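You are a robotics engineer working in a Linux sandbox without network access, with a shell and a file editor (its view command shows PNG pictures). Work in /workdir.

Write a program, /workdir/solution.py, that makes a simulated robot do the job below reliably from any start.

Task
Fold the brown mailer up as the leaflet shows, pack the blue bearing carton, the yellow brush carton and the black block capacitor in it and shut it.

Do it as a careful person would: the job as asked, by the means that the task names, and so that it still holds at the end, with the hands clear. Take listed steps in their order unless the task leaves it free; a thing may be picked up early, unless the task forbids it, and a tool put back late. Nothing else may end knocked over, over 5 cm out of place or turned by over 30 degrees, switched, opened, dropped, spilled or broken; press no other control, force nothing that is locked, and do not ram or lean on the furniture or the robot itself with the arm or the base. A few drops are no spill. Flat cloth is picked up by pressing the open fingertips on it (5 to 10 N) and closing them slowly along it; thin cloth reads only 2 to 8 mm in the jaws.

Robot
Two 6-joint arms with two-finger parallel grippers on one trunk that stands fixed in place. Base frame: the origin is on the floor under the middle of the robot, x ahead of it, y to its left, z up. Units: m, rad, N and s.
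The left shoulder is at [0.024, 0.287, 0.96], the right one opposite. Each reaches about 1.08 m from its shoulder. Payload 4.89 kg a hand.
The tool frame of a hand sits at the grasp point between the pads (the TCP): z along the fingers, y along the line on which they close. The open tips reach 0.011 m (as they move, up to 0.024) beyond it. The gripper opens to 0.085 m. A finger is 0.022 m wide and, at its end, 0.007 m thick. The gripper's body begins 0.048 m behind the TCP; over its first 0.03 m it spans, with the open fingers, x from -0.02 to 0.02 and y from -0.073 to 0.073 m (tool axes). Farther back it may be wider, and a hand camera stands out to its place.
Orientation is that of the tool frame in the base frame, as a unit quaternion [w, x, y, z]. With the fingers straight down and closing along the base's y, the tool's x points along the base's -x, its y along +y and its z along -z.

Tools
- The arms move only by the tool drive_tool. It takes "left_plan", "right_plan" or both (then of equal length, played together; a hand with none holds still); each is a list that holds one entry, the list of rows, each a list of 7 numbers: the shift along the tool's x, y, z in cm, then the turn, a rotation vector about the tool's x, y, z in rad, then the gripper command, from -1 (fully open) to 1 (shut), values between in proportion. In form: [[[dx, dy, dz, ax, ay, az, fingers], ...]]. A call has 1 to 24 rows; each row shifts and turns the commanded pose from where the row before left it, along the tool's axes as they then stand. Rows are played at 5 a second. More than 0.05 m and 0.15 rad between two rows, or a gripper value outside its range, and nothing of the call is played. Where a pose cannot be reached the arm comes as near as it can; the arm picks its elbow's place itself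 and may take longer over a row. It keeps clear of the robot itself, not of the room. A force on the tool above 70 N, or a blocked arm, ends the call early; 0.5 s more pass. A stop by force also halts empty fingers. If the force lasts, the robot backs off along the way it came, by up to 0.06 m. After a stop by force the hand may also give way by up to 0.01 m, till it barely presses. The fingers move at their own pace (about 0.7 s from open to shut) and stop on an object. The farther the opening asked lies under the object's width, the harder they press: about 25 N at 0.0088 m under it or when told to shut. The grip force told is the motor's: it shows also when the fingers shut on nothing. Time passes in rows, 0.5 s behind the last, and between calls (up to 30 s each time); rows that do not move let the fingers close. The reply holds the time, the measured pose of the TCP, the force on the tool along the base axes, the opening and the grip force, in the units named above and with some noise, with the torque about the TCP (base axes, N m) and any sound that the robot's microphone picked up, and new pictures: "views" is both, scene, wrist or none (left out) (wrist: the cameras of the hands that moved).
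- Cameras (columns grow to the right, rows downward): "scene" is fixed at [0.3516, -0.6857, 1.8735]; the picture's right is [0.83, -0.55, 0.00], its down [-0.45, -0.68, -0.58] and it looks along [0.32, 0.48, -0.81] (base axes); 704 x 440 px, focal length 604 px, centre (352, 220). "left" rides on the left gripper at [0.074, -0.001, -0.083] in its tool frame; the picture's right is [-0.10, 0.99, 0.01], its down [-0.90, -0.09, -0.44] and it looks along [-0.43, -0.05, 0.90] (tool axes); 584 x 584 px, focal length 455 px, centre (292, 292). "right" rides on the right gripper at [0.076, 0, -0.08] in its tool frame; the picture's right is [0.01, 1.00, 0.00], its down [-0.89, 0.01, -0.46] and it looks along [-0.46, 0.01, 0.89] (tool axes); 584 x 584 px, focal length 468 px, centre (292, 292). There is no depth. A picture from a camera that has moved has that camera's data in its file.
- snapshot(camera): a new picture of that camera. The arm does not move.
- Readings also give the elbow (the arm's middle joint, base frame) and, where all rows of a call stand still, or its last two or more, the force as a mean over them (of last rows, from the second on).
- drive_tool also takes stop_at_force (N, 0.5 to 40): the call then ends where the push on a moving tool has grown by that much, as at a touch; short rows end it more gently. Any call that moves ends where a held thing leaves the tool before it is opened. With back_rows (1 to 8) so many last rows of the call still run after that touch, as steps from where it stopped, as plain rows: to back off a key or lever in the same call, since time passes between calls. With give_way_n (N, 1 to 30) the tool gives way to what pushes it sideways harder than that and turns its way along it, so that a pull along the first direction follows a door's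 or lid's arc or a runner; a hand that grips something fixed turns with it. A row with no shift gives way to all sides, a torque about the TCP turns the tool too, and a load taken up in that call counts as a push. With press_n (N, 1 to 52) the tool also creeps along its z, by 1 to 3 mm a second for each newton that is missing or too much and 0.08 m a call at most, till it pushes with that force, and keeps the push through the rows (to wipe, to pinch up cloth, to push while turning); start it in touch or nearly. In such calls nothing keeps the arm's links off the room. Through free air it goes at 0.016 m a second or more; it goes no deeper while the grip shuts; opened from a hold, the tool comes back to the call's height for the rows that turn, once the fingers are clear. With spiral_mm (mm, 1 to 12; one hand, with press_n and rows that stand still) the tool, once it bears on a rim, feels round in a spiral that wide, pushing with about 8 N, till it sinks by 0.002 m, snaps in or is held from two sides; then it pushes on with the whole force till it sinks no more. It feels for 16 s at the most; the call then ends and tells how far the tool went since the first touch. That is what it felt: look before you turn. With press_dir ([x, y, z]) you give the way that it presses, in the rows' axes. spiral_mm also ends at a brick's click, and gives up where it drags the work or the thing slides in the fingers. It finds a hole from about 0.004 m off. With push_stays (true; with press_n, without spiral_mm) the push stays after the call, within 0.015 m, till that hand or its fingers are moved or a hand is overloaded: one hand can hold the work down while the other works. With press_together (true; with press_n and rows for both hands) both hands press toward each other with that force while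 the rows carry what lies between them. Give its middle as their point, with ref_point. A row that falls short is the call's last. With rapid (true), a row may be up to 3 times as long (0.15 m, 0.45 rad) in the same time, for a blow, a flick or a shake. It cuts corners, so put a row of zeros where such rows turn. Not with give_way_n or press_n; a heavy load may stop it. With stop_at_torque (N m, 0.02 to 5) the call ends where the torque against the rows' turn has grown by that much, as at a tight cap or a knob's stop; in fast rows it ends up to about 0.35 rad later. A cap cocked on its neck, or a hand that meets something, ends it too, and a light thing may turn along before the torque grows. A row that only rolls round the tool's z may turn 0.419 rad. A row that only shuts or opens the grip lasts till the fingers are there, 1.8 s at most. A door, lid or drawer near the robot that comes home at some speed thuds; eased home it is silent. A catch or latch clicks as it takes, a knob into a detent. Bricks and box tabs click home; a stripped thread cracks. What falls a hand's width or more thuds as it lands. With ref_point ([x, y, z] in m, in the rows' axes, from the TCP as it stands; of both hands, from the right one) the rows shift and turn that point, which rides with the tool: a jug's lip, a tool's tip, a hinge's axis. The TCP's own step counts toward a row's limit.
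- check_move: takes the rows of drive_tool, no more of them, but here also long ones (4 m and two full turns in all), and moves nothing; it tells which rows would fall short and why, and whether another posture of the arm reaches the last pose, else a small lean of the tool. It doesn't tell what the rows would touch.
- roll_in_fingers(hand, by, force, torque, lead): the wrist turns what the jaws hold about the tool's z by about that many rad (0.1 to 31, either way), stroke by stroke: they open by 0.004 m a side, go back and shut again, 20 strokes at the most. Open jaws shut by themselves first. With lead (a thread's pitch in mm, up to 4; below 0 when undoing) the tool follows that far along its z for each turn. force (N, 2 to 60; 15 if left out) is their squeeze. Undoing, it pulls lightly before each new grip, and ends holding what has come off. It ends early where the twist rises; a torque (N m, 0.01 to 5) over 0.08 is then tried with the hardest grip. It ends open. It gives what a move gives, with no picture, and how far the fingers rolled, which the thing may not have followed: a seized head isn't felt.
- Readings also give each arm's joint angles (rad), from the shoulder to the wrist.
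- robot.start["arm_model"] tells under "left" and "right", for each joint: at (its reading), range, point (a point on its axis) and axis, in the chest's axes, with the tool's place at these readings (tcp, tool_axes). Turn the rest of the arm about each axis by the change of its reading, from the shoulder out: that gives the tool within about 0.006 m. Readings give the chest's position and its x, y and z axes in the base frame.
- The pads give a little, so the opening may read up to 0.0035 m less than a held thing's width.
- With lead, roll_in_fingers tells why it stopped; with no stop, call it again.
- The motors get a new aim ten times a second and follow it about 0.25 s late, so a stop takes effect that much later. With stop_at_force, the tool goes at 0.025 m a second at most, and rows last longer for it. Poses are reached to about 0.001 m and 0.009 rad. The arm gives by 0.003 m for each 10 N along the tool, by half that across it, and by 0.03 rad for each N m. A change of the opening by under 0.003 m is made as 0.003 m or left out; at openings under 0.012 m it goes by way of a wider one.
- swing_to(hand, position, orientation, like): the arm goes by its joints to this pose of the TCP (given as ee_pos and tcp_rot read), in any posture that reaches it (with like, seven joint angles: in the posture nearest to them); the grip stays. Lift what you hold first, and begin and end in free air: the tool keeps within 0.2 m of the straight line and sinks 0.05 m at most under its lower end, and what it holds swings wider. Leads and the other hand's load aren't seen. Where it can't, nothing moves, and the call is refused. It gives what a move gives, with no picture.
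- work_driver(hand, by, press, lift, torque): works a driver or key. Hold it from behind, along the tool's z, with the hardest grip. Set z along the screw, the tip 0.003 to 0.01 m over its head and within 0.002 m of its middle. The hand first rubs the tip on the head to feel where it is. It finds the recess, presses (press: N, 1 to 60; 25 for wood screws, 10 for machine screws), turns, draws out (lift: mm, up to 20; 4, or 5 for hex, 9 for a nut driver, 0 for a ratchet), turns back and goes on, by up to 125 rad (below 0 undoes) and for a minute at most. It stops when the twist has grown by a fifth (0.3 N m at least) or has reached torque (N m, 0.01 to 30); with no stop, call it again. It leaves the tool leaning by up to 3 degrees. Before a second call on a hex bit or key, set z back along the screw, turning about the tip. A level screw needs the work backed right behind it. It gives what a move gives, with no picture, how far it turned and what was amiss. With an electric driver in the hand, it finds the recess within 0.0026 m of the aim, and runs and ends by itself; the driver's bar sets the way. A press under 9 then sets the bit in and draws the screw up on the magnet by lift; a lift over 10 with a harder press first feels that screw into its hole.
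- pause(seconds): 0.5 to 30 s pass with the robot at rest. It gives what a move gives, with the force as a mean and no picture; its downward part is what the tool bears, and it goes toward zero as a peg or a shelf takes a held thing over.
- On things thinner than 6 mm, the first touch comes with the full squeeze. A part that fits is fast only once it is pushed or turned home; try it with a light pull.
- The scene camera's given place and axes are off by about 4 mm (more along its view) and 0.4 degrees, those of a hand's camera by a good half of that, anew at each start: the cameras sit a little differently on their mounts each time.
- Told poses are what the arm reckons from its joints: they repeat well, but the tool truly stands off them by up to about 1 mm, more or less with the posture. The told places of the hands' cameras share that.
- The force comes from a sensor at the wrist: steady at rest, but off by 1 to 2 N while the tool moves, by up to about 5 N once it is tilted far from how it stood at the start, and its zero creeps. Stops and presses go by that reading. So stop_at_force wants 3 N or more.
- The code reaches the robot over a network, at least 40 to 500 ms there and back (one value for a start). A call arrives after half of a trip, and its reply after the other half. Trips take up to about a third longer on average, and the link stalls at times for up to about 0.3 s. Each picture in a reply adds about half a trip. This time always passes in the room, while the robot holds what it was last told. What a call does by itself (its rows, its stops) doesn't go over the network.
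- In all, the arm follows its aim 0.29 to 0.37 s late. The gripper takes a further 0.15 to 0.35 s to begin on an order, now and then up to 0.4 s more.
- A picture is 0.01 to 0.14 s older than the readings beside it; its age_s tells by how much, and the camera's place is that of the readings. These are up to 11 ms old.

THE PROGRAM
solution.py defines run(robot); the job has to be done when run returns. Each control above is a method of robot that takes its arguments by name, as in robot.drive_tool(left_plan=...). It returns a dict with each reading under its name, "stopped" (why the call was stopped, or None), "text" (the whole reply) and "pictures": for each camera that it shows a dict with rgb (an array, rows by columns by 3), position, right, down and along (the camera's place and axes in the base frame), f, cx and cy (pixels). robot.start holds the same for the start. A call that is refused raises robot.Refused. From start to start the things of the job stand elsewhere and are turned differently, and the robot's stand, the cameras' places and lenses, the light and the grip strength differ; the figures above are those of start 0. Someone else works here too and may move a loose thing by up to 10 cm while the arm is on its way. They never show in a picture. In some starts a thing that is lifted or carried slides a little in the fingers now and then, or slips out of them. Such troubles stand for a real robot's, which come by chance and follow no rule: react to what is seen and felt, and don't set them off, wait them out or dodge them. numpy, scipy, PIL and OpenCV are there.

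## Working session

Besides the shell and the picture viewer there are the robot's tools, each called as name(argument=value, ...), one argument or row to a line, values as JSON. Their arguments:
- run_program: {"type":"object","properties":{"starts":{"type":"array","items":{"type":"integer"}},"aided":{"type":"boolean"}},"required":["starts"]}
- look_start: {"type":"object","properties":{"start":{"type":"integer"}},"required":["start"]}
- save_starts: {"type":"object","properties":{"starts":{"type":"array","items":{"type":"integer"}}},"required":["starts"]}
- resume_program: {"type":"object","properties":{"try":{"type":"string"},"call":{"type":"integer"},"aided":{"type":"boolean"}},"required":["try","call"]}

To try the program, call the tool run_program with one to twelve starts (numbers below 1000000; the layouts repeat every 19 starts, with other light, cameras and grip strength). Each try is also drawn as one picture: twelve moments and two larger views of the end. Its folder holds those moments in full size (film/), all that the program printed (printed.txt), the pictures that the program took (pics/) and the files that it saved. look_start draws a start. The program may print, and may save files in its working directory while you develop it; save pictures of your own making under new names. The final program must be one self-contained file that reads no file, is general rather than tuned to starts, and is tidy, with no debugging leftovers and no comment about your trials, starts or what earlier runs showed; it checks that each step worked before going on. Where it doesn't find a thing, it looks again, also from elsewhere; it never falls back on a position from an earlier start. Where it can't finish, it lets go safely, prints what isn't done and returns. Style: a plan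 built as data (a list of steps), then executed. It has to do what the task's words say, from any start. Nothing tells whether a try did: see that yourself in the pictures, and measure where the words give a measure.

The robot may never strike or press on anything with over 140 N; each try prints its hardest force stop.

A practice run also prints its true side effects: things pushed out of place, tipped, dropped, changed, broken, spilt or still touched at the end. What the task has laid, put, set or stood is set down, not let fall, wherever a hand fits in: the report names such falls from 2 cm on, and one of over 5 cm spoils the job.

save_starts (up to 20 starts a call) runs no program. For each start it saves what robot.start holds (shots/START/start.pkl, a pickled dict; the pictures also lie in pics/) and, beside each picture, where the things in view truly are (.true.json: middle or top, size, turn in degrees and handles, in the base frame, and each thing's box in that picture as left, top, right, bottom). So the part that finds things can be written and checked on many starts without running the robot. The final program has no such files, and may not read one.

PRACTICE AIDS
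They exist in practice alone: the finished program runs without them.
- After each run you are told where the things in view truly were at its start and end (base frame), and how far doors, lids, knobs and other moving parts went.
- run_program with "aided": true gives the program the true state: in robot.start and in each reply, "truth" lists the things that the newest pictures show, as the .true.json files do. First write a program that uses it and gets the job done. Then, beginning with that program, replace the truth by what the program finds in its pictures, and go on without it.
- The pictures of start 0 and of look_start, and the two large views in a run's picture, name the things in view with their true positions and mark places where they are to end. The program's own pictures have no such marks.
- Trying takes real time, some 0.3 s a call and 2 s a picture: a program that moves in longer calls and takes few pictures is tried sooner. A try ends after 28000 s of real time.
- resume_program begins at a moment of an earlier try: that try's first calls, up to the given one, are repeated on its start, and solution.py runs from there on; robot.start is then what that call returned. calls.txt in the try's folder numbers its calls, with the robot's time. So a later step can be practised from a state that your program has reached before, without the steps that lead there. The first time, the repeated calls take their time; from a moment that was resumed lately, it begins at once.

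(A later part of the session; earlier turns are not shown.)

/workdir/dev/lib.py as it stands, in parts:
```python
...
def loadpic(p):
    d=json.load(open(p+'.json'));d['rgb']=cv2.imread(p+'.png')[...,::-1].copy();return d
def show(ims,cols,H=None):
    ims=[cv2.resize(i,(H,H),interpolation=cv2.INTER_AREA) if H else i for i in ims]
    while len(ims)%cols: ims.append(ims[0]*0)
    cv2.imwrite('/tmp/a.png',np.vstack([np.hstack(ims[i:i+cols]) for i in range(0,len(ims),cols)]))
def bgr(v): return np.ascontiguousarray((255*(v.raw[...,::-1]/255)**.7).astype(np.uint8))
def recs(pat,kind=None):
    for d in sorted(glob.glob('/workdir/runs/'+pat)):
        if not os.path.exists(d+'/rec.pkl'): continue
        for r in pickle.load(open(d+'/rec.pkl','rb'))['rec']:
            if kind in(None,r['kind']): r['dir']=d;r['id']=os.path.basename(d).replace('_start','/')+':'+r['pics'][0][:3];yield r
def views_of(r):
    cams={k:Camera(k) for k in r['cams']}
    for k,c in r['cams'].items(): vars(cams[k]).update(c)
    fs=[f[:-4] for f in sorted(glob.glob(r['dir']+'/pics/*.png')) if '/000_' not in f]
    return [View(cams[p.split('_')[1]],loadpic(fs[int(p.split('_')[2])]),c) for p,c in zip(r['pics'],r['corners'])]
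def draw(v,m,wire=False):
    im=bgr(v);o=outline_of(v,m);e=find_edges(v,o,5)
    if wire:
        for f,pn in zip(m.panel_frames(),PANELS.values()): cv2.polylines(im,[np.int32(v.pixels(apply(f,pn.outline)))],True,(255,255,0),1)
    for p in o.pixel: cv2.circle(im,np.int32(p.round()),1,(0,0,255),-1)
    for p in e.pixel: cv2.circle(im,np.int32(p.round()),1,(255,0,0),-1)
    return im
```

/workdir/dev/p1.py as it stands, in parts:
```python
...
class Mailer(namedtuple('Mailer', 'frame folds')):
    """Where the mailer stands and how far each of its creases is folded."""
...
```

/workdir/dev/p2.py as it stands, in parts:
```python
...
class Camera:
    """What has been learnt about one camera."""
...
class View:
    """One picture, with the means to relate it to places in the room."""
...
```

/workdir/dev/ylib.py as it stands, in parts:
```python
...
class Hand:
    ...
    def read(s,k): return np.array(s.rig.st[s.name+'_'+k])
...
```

```bash
cd /workdir; grep -v "^    \." runs/048_start1009/log.txt | sed 's/ call .*//; s/  */ /g' | cut -c1-150
```

```text
#0 find the flat mailer
#1 feel the height of the table
 ! 6 ['stopped in row 19 (left hand): the force on the tool changed by as much as was asked; the commanded pose now l']
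#2 survey the table
 see 013 moved[-1. -0.3 0. ] n[98, 240, 192] 1s B=0(0) err[ 1.2 0.6 -0. ]
 at [753.3 79.4 733.3] (array([ 623.6, -178.5, 733.3]), np.float64(6.0)) [ 0.5 1.3 -1.9 -0.1 -0.3 -0.2] [ 0.3 -1.7 -4.6 -0.4 -0.1 0. ] [ 0.4 -0.9 3.4 
#3 slide the front wall over the edge
 see 017 moved[-0.2 -0.2 -0.1] n[184, 93, 142] 1s B=0(-0) err[0. 0.3 0. ]
 ! 22 ['stopped in row 6 (left hand): the held thing left the tool; the commanded pose is now the measured one']
 see 027 moved[17.6 -5.8 -2.6] n[138, 237] 1s B=0(0) err[-0.4 0.5 0.4]
#4 grip the front wall
#5 fold up the back wall
 see 035 moved[-2.2 0.3 0.1] n[250, 144] 0s B=0(2) err[-1.2 -0.1 0.1]
 see 049 moved[1.9 2.6 0.1] n[243, 200] 0s B=60(60) err[0. 0.5 0.1]
#6 fold up the front wall
 see 055 moved[ 0.2 -0.3 0.1] n[207, 201] 0s B=61(61) err[0.2 0.2 0.2]
#7 fold in the left back ear
 see 064 moved[-0.8 0.4 -0.1] n[207, 223] 0s B=63(63) LBE=75(75) err[-0.6 0.6 0.1]
#8 fold in the left front ear
 see 072 moved[0.3 0.1 0.1] n[203, 209] 0s B=63(63) LFE=75(74) err[-0.3 0.6 0.2]
#9 pass the mailer to the left hand
 see 080 moved[ 1. -0.3 -0.1] n[67, 243] 0s B=63(63) err[-0.3 0.4 0.1]
#10 fold in the right back ear
 see 089 moved[-0.2 -0.2 -0. ] n[69, 224] 0s B=62(62) RBE=75(75) err[0.5 0.1 0.1]
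#11 fold in the right front ear
 see 097 moved[0.1 0. 0. ] n[77, 219] 0s B=62(62) RFE=75(74) err[0.6 0.1 0.2]
#12 lift the right side flap
 see 109 moved[-0.2 -0.1 -0.3] n[66, 199] 0s B=62(62) RO=36(42) err[ 0.4 0. -0.1] OVERRIDE ['right outer']
#13 roll the right side wall in
 ! 115 ['stopped in row 10 (right hand): the held thing left the tool; the commanded pose is now the measured one']
 ! 117 ['stopped in row 15 (right hand): the held thing left the tool; the commanded pose is now the measured one']
 ! 124 ['heard: click']
 see 127 moved[-0.4 0.1 -0. ] n[94, 146] 0s B=62(62) RO=89(90) err[ 0. 0.1 -0.1]
#14 make room at the left
 see 131 moved[-1. 0. -0.] n[124, 169] 0s B=62(62) err[-0.1 -0.1 -0. ]
#15 pass the mailer to the right hand
 see 139 moved[-1.1 1. 0.1] n[221, 156] 0s B=61(62) err[-0.2 0.7 0.1]
#16 lift the left side flap
 see 151 moved[0.4 0. 0.2] n[234, 167] 0s B=61(62) LO=37(42) err[-0.9 -0.1 0.3] OVERRIDE ['left outer']
#17 roll the left side wall in
 ! 158 ['stopped in row 7 (left hand): the held thing left the tool; the commanded pose is now the measured one']
 ! 160 ['heard: click', 'stopped in row 16 (left hand): the held thing left the tool; the commanded pose is now the measured one']
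 see 170 moved[-0.1 0.5 -0.5] n[225, 158] 0s B=61(62) LO=90(90) err[-1. 0.4 -0.3]
#18 make room beside the board
 see 174 moved[0.1 1.2 0.3] n[175, 201] 0s B=62(62) err[-0.5 1.6 0.3]
#19 let the tray stand by itself
 see 179 moved[ 0.1 -1.1 -0.2] n[113, 179] 1s F=88(90) B=62(62) LI=90(85) err[-0.5 -0.5 0.1]
#20 pack the yellow brush carton
 thing 182_right_46 yellow none OVERRIDE
 thing 184_right_47 yellow [234.3 -66.7 9.5] 52x32 err[ 1.5 0.2 -1. ] true [52. 34. 16.]
 see 192 moved[-0.3 1.2 0.1] n[241, 204] 1s B=62(62) LI=90(85) err[-0.8 0.7 0.2]
 ! 198 ['stopped in row 9 (right hand): the force on the tool changed by as much as was asked; the commanded pose now l']
#21 pack the black block capacitor
 thing 207_right_51 black [314.4 -12.6 9.5] 48x32 err[ 0.1 0.5 -1. ] true [48. 33. 17.]
 thing 209_right_52 black [313.7 -11.4 9.5] 48x32 err[ 1.5 0.4 -0. ] true [48. 33. 17.]
 see 217 moved[-0.1 -0.1 -0. ] n[238, 209] 1s B=62(62) LI=90(85) err[-0.9 0.6 0.2]
 ! 223 ['stopped in row 8 (right hand): the force on the tool changed by as much as was asked; the commanded pose now l']
#22 pack the blue bearing carton
 thing 232_right_56 blue [121.2 -67.2 9.5] 44x43 err[-0.3 -0.7 0. ] true [44. 44. 16.]
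 thing 234_right_57 blue [120.8 -68.3 9.5] 46x43 err[-1. -1.5 0. ] true [44. 44. 16.]
 see 242 moved[-0.1 0. 0. ] n[248, 195] 1s B=62(62) LI=90(85) err[-1. 0.7 0.2]
#23 take the tray in the left hand
 see 260 moved[-0.9 -1.3 -0.2] n[71, 139] 0s B=62(62) LI=90(85) err[ 0.3 0.1 -0. ]
#24 bring the tray between the hands
 see 264 moved[ 0.8 -0.4 -0.1] n[110, 151] 0s B=62(62) LI=90(85) err[ 0.6 -0.6 -0.1]
#25 stand the lid up
 see 271 moved[-0.3 -0.1 -0.1] n[16, 166] 0s B=91(91) LI=90(85) err[ 0.3 -0.7 -0.2]
#26 fold in the right wing
 see 279 moved[-0. 0.7 0.2] n[17, 152] 0s B=89(90) LI=90(85) RW=90(88) err[0.3 0. 0.1]
#27 take the tray in the right hand
 see 284 moved[-0.1 1.2 0.4] n[19, 255] 1s B=90(89) LI=90(85) err[-0.8 1.3 0.5]
 see 289 moved[-0.2 0.1 0.2] n[39, 160] 0s B=90(90) LI=90(85) err[0. 1.3 0.7]
#28 fold in the left wing
 see 297 moved[0.2 0.2 0.1] n[39, 147] 0s B=90(90) LI=90(85) LW=90(90) err[0.2 1.5 0.8]
#29 hold the tray by its side wall
 see 303 moved[ 0.1 -0.6 -0.3] n[21, 209, 185] 1s B=90(90) LI=90(85) err[0.4 0.9 0.5]
#30 bend the tuck flap
 see 317 moved[ 0.7 -0.8 -0.4] n[20, 229] 1s B=90(90) T=27(27) LI=90(85) err[-0. -0.8 0.1]
#31 crease the tuck flap
 see 324 moved[-0.1 0.2 -0. ] n[11, 241] 1s B=90(90) T=57(59) LI=90(85) err[-0.1 -0.7 0.1]
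#32 shut the lid
 ! 328 ['stopped in row 5 (right hand): the held thing left the tool; the commanded pose is now the measured one']
 see 338 moved[-0.1 -0.5 0.1] n[122, 231] 1s B=91(91) L=88(91) LI=90(85) err[-0.3 -1.1 0.2]
#33 take the hands away
 see 343 moved[0.1 1.2 0.1] n[167, 238, 223] 1s B=91(91) L=89(91) LI=90(85) err[-0.1 0.1 0.3]
END 345 643.1
```

```bash
cd /workdir && python3 - <<'E'
exec(open('/workdir/dev/lib.py').read())
ims=[]
for r in recs('048*'):
    if r['id'][-3:] in('055','072','109','271','279','317','324','338','182'):
        v=views_of(r)[-1]
        ims.append(draw(v,Mailer(*r['true'])) if r['kind']=='track' else bgr(v))
fs=sorted(glob.glob('runs/048*/pics/*.png'))[3:]
for k in(47,50,60): ims.append(bgr(View(Camera('left'),loadpic(fs[k][:-4]))))
show(ims,4,390)
E
```

```text
(no output)
```

View /tmp/a.png

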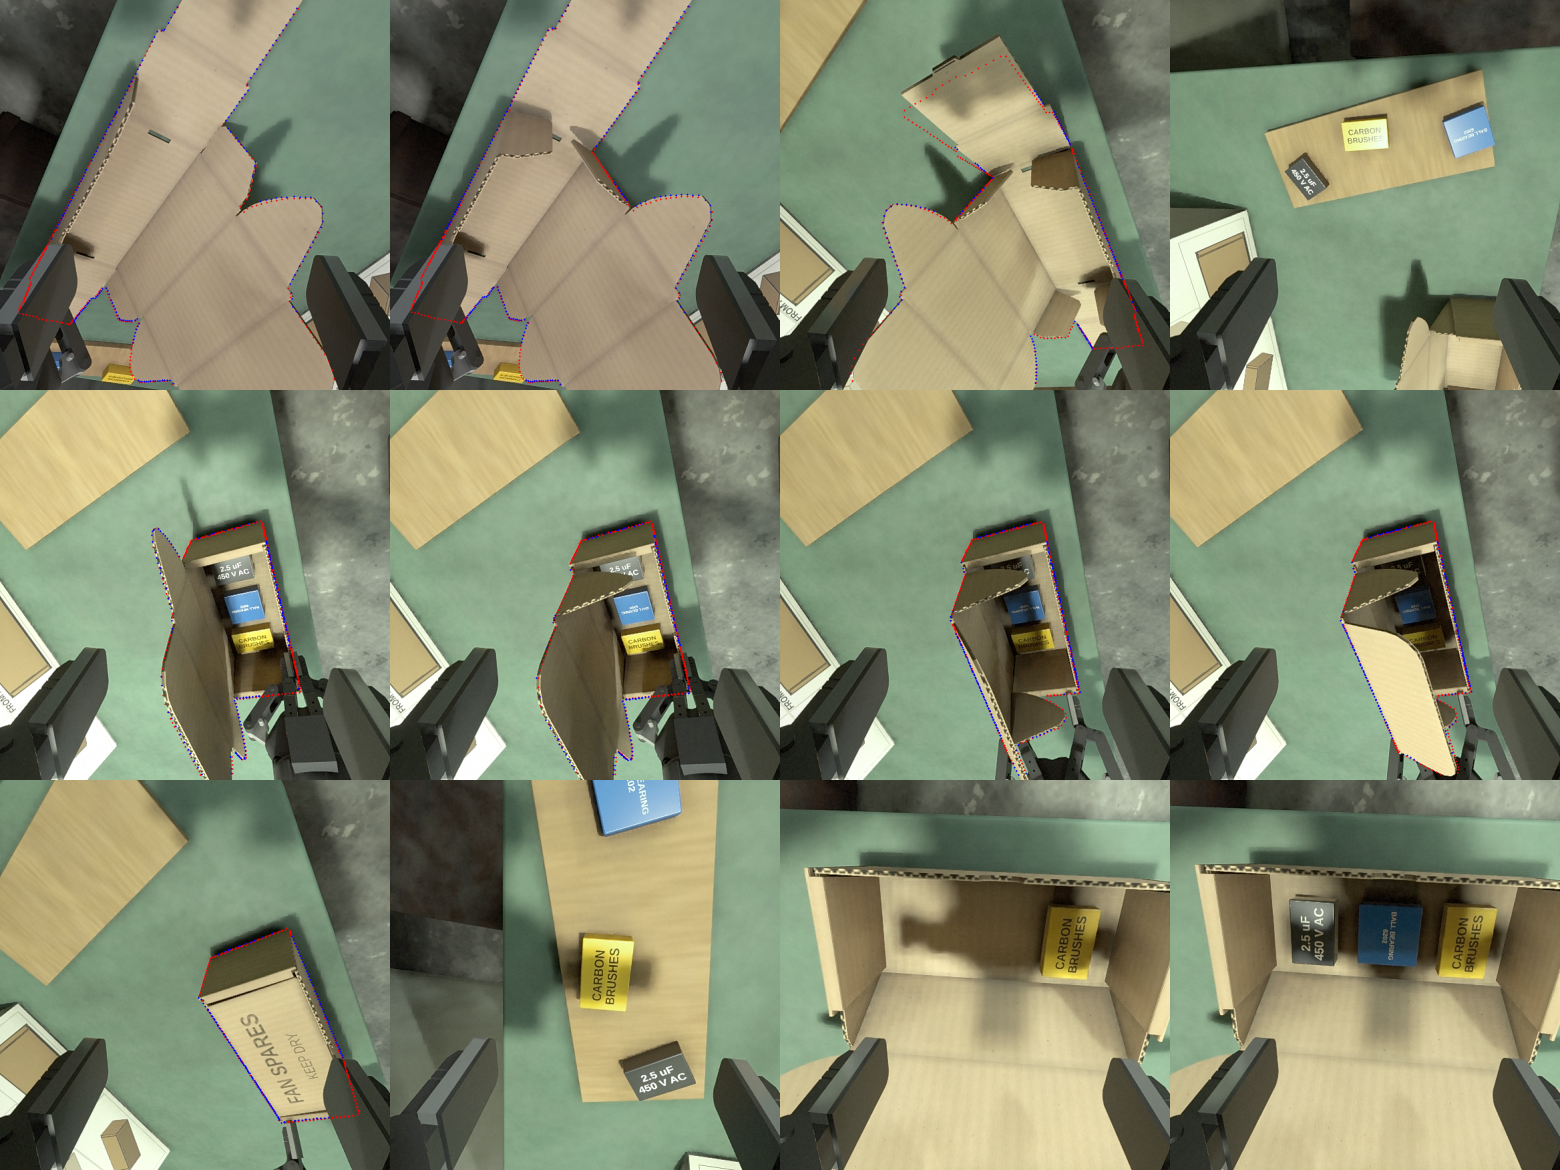

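```bash
cd /workdir && wc -l dev/*.py
```

```text
    11 dev/build.py
     6 dev/crop.py
    20 dev/e1.py
    19 dev/e2.py
    17 dev/e3.py
    12 dev/e4.py
    32 dev/e5.py
     7 dev/e6.py
    14 dev/e7.py
     7 dev/e8.py
    11 dev/ed.py
    65 dev/fake.py
    41 dev/fake2.py
    14 dev/geo.py
    91 dev/hook.py
    39 dev/kin.py
    34 dev/lib.py
    52 dev/model.py
    18 dev/mont.py
   159 dev/p1.py
   195 dev/p2.py
   111 dev/p3.py
   179 dev/p4.py
   677 dev/p5.py
    17 dev/pan.py
    19 dev/rect.py
    18 dev/room.py
   248 dev/run036.py
    45 dev/sa.py
    58 dev/sb.py
    46 dev/sc.py
    61 dev/sd.py
    70 dev/se.py
    97 dev/sg.py
    90 dev/sh.py
    13 dev/top.py
    88 dev/xlib.py
   102 dev/ylib.py
  2803 total
```

```bash
cd /workdir && cat dev/p1.py dev/p2.py
```

```text
"""Fold a flat mailer into a box, pack three things in it and shut it.

Lengths are in mm and angles in degrees. Places are given in the mailer's frame:
u runs from the middle of its base toward the lid, v to the left and z up from the
table. For a hand, "out" stands for v toward its own side, so that one path serves
both hands. The plan is the list PLAN at the end of the file.
"""
import re
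from collections import namedtuple

import cv2
import numpy as np
from numpy.linalg import inv, norm
from scipy.optimize import least_squares
from scipy.spatial.transform import Rotation


class Trouble(Exception):
    """The job cannot go on."""


# ---------------------------------------------------------------- geometry

def sin(angle):
    return np.sin(np.radians(angle))


def cos(angle):
    return np.cos(np.radians(angle))


def bearing(vector):
    return np.degrees(np.arctan2(vector[1], vector[0]))


def shift(x, y, z):
    frame = np.eye(4)
    frame[:3, 3] = x, y, z
    return frame


def turn(x, y, z):
    frame = np.eye(4)
    frame[:3, :3] = cv2.Rodrigues(np.radians([float(x), y, z]))[0]
    return frame


def turn_about(pivot, rotation):
    return shift(*pivot) @ turn(*rotation) @ shift(*np.negative(pivot))


def standing(x, y, z, yaw):
    return shift(x, y, z) @ turn(0, 0, yaw)


def apply(frame, points):
    return np.asarray(points, float) @ frame[:3, :3].T + frame[:3, 3]


def rotation_between(first, second):
    """Rotation vector (rad) from one frame to another, in the axes of the first."""
    return Rotation.from_matrix(first[:3, :3].T @ second[:3, :3]).as_rotvec()


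def distance(first, second):
    return norm(first[:3, 3] - second[:3, 3])


# ---------------------------------------------------------------- the mailer's shape

CARD = 2.8            # thickness
CORE = CARD / 2       # the creases lie this deep in the card
WALL_CREASE = 41.5    # |u| of the front and back walls
SIDE_CREASE = 98.4    # |v| of the side walls
EAR_CREASE = 94.9
WING_CREASE = 86.5
HEIGHT = 71.0         # of the walls, from crease to crease
LID_DEPTH = 79.4
TUCK_DEPTH = 64.0

Panel = namedtuple('Panel', 'parent pivot axis outline')


def cut_pattern():
    """The panels of the flat blank, each with the crease that joins it to its parent."""
    def across(*half):
        return [*half, *((u, -v) for u, v in reversed(half))]

    def along(*half):
        return [*half, *((-u, v) for u, v in reversed(half))]

    def panel(parent, pivot, axis, outline, side=1):
        return Panel(parent, np.array([pivot[0], side * pivot[1], 0]), side * np.array([*axis, 0]),
                     np.array([(u, side * v, 0) for u, v in outline], float))

    panels = {
        'base': panel(None, (0, 0), (1, 0), across((-41.5, 98.4), (41.5, 98.4))),
        'front': panel('base', (-WALL_CREASE, 0), (0, 1),
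                       across((-41.5, 96), (-112.7, 96), (-112.7, 10.5), (-105, 7.4), (-102, 1))),
        'back': panel('base', (WALL_CREASE, 0), (0, -1), across((41.5, 96), (112.6, 96))),
        'lid': panel('back', (112.6, 0), (0, -1), across((112.6, 88), (192, 88))),
        'tuck': panel('lid', (192, 0), (0, -1),
                      across((192, 83), (237, 83), (248, 80), (256, 72), (259, 61))),
    }
    ear = [(44.5, 94.9), (44.5, 129), (48, 132.7), (95, 132.7), (110.3, 108), (111, 94.9)]
    wing = [(115, 86.5), (118.5, 105), (127, 122), (137, 137), (149, 149.7), (159, 149.7), (167, 142),
            (186.5, 86.5)]
    for name, side in (('left', 1), ('right', -1)):
        for part, parent, crease, outline in (
                ('front ear', 'front', EAR_CREASE, [(-u, v) for u, v in ear]),
                ('back ear', 'back', EAR_CREASE, ear),
                ('outer', 'base', SIDE_CREASE, along((43, 98.4), (43, 170.5))),
                ('rim', f'{name} outer', 169.3, along((39, 169.3), (39, 176))),
                ('inner', f'{name} rim', 176, along((39, 176), (36, 246), (9.5, 246), (9.5, 248.5))),
                ('wing', 'lid', WING_CREASE, wing)):
            panels[f'{name} {part}'] = panel(parent, (0, crease), (1, 0), outline, side)
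    return panels


def edge_marks(spacing=4):
    """Points along the edges of all panels: the panel's number, the point and the edge's direction."""
    marks = []
    for number, panel in enumerate(PANELS.values()):
        for start, end in zip(panel.outline, np.roll(panel.outline, -1, 0)):
            length = norm(end - start)
            count = int(length / spacing)
            marks += [(number, start + (end - start) * (i + .5) / count, (end - start) / length)
                      for i in range(count)]
    return map(np.array, zip(*marks))


PANELS = cut_pattern()
MARK_PANEL, MARK_POINT, MARK_DIRECTION = edge_marks()


class Mailer(namedtuple('Mailer', 'frame folds')):
    """Where the mailer stands and how far each of its creases is folded."""

    def folded(self, folds):
        return Mailer(self.frame, {**self.folds, **folds})

    def moved(self, u, v, z, yaw):
        return Mailer(self.frame @ standing(u, v, z, yaw), self.folds)

    def panel_frames(self):
        frames = {None: self.frame @ shift(0, 0, CORE)}
        for name, panel in PANELS.items():
            frames[name] = frames[panel.parent] @ turn_about(panel.pivot, panel.axis * self.folds[name])
        return np.array([frames[name] for name in PANELS])


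FLAT = dict.fromkeys(PANELS, 0.)


def on_panels(frames, panels, points):
    """Base-frame places of points that are given on the flat blank."""
    return np.einsum('nij,nj->ni', frames[panels, :3, :3], points) + frames[panels, :3, 3]


# ---------------------------------------------------------------- seeing the mailer

Outline = namedtuple('Outline', 'panel point pixel normal')


class Camera:
    """What has been learnt about one camera."""

    def __init__(self, name):
        self.name = name
        self.correction = np.zeros(6)
        self.doubt = np.array([2.5, 2.5, 3.5, .25, .25, .25]) * (1.7 if name == 'scene' else 1)
        self.card = np.array([.18, -.3])    # tints, as log(red / green) and log(blue / green)
        self.table = np.array([-.18, -.2])


class View:
    """One picture, with the means to relate it to places in the room."""

    def __init__(self, camera, picture, in_the_way=()):
        self.camera = camera
        self.raw = np.asarray(picture['rgb'], np.float32)
        self.colour = cv2.GaussianBlur(self.raw, (0, 0), 1) + 2
        self.tint = np.log(self.colour[..., ::2] / self.colour[..., 1:2])
        self.shape = self.raw.shape[:2]
        self.focal = picture['f']
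        self.centre = np.array([picture['cx'], picture['cy']]) - .5
        self.told = shift(*1000 * np.asarray(picture['position']))
        self.told[:3, :3] = np.transpose([picture[axis] for axis in ('right', 'down', 'along')])
        hidden = np.zeros(self.shape, np.uint8)
        for corners in in_the_way:
            cv2.fillConvexPoly(hidden, cv2.convexHull(np.int32(self.pixels(corners))), 1)
        self.hidden = hidden > 0

    @property
    def frame(self):
        return self.told @ shift(*self.camera.correction[:3]) @ turn(*self.camera.correction[3:])

    def pixels(self, places):
        seen = apply(inv(self.frame), places)
        return self.centre + self.focal * seen[..., :2] / np.maximum(seen[..., 2:], 20)

    def grain(self, places):
        """The length that one pixel covers at these places."""
        return np.maximum(apply(inv(self.frame), places)[..., 2], 20) / self.focal

    def shows(self, pixels, margin=0):
        return ((pixels >= margin) & (pixels <= np.subtract(self.shape[::-1], 1 + margin))).all(-1)


def sample(image, pixels):
    """Image values at a two-dimensional array of pixels."""
    if not pixels.size:
        return np.zeros(pixels.shape[:2] + image.shape[2:], image.dtype)
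    return cv2.remap(image, pixels.astype(np.float32), None, cv2.INTER_LINEAR,
                     borderMode=cv2.BORDER_REPLICATE)


def coverage(view, frames):
    """The pixels that the mailer covers."""
    mask = np.zeros(view.shape, np.uint8)
    for frame, panel in zip(frames, PANELS.values()):
        for face in (-CORE, 0, CORE):
            corners = view.pixels(apply(frame, panel.outline + (0, 0, face)))
            cv2.fillPoly(mask, [np.int32(corners * 8)], 1, shift=3)
    return mask


def outline_of(view, mailer):
    """The marks that lie on the mailer's silhouette, with their outward normals in the picture."""
    frames = mailer.panel_frames()

    def pixels(points):
        return view.pixels(on_panels(frames, MARK_PANEL, points))

    middle = pixels(MARK_POINT)
    across = (pixels(MARK_POINT + MARK_DIRECTION) - middle)[:, ::-1] * (1, -1)
    across /= norm(across, axis=1, keepdims=True) + 1e-9
    thickness = pixels(MARK_POINT + (0, 0, 1)) - middle
    mask = coverage(view, frames)
    parts = []
    for normal in (across, -across):
        point = MARK_POINT + np.sign((thickness * normal).sum(1))[:, None] * (0, 0, CORE)
        pixel = pixels(point)
        covered = sample(mask, pixel[:, None] + np.array([[-3], [2], [5]]) * normal[:, None])
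        keep = (covered == (1, 0, 0)).all(1) & view.shows(pixel, 6)
        parts.append((MARK_PANEL[keep], point[keep], pixel[keep], normal[keep]))
    return Outline(*map(np.concatenate, zip(*parts)))


def card_on_table(view, inside, outside):
    """How much a pair of tints looks like card beside the table top, from 0 to 1."""
    odd = inside - outside - (view.camera.card - view.camera.table).astype(np.float32)
    return np.clip(1.4 - np.hypot(odd[..., 0], odd[..., 1]) / .17, 0, 1)


def find_edges(view, outline, span):
    """Move each point of the outline onto the card's edge within span pixels, or leave it out."""
    offsets = np.arange(-span - 3, span + 4)
    across = outline.pixel[:, None] + offsets[:, None] * outline.normal[:, None]
    tint, colour = sample(view.tint, across), sample(view.colour, across)
    redness = colour[..., 0] - colour[..., 1] * np.exp((view.camera.card + view.camera.table)[0] / 2)
    slope = redness[:, 2:-4] - redness[:, 4:-2]
    likeness = card_on_table(view, tint[:, :-6], tint[:, 6:]) * view.shows(across[:, 3:-3], 3)
    rows, best = np.arange(len(slope)), 1 + (slope * likeness)[:, 1:-1].argmax(1)
    before, peak, after = (slope[rows, best + i] for i in (-1, 0, 1))
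    keep = (likeness[rows, best] > .5) & (peak >= np.maximum(before, after))
    offset = best - span + (after - before) / (4 * peak - 2 * before - 2 * after + 1e-6)
    found = outline._replace(pixel=outline.pixel + offset[:, None] * outline.normal)
    return Outline(*(part[keep] for part in found))


def misfit(view, frames, edges):
    """How far the edges lie from the model, in units of what can be expected of the picture."""
    places = on_panels(frames, edges.panel, edges.point)
    return ((view.pixels(places) - edges.pixel) * edges.normal).sum(1) / np.hypot(.5, .5 / view.grain(places))


def flanks(view, mailer, apart):
    """Places just inside and just outside the silhouette, and the panels they belong to."""
    outline = outline_of(view, mailer)
    places = on_panels(mailer.panel_frames(), outline.panel, outline.point)
    outward = apart * outline.normal @ view.frame[:3, :2].T
    return np.array([places - outward, places + outward]), outline.panel


def search(views, mailer, reach, swing, step):
    """The best of a grid of places and turns around the mailer's present one."""
    line = np.arange(-reach, reach + 1, step)
    grid = np.array([(x, y, 0) for x in line for y in line if np.hypot(x, y) <= reach], np.float32)
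    yaws = np.linspace(-swing, swing, 2 * round(swing / step * 2.5) + 1)
    score = np.zeros((len(yaws), len(grid)))
    for view in views:
        for row, yaw in zip(score, yaws):
            places = flanks(view, mailer.moved(0, 0, 0, yaw), step * .8)[0][:, ::4]
            inside, outside = view.pixels(grid[:, None] + places[:, None])
            likeness = card_on_table(view, sample(view.tint, inside), sample(view.tint, outside))
            row += (likeness * view.shows(inside) * view.shows(outside)).sum(1)
    best_yaw, best_place = np.unravel_index(score.argmax(), score.shape)
    return Mailer(shift(*grid[best_place]) @ mailer.frame @ turn(0, 0, yaws[best_yaw]), mailer.folds)


def refine(views, mailer, loose=(), height_doubt=1e-3, calibrate=False):
    """Fit the mailer's place and its loose folds, and if asked the cameras too, to the edges seen."""
    cameras = list({view.camera.name: view.camera for view in views}.values()) if calibrate else []

    def changed(x):
        for camera, correction in zip(cameras, x[4 + len(loose):].reshape(-1, 6)):
            camera.correction = correction * camera.doubt
        folds = {name: mailer.folds[name] + 3 * more for name, more in zip(loose, x[4:])}
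        return mailer.moved(*x[:4] * (6, 6, height_doubt, 3)).folded(folds)

    def residuals(x):
        frames = changed(x).panel_frames()
        off = np.concatenate([misfit(view, frames, found) for view, found in zip(views, edges)])
        return np.concatenate([.4 * np.sign(off) * np.sqrt(slack * np.log1p(off ** 2 / slack)), x])

    x = np.concatenate([np.zeros(4 + len(loose)), *(camera.correction / camera.doubt for camera in cameras)])
    for span, slack in ((12, 25), (6, 6), (3, 2)):
        now = changed(x)
        edges = [find_edges(view, outline_of(view, now), 2 + int(span / view.grain(now.frame[:3, 3])))
                 for view in views]
        x = least_squares(residuals, x, method='lm', xtol=1e-4, ftol=1e-4).x
    return changed(x)


def agreement(views, mailer):
    """The number of points of the mailer's outline at which the pictures show its edge."""
    frames = mailer.panel_frames()
    return sum(int((abs(misfit(view, frames, find_edges(view, outline_of(view, mailer), 5))) < 2.5).sum())
               for view in views)


def learn_tints(view, mailer):
    """Take the tints of card and table, as this camera shows them, from beside the mailer's edges."""
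    edges = find_edges(view, outline_of(view, mailer), 8)
    if len(edges.pixel) > 20:
        tints = sample(view.tint, edges.pixel[:, None] + np.array([[-6], [6]]) * edges.normal[:, None])
        view.camera.card, view.camera.table = np.median(tints, 0)


def scan_fold(views, mailer, name):
    """The angle of one crease at which the pictures show most of the edges that it moves."""
    return mailer


def track(views, mailer, measure=(), held=False):
    """The mailer as these pictures show it, starting from what was known of it."""
    loose = sorted({name for name in ('back', 'lid', 'tuck') if mailer.folds['back']} | set(measure))
    near = refine(views, mailer, loose)
    far = refine(views, search(views, mailer, *((24, 10) if held else (120, 30)), 6), loose)
    mailer = far if agreement(views, far) > 1.25 * agreement(views, near) else near
    for name in measure:
        mailer = refine(views, scan_fold(views, mailer, name), loose)
    return mailer
```

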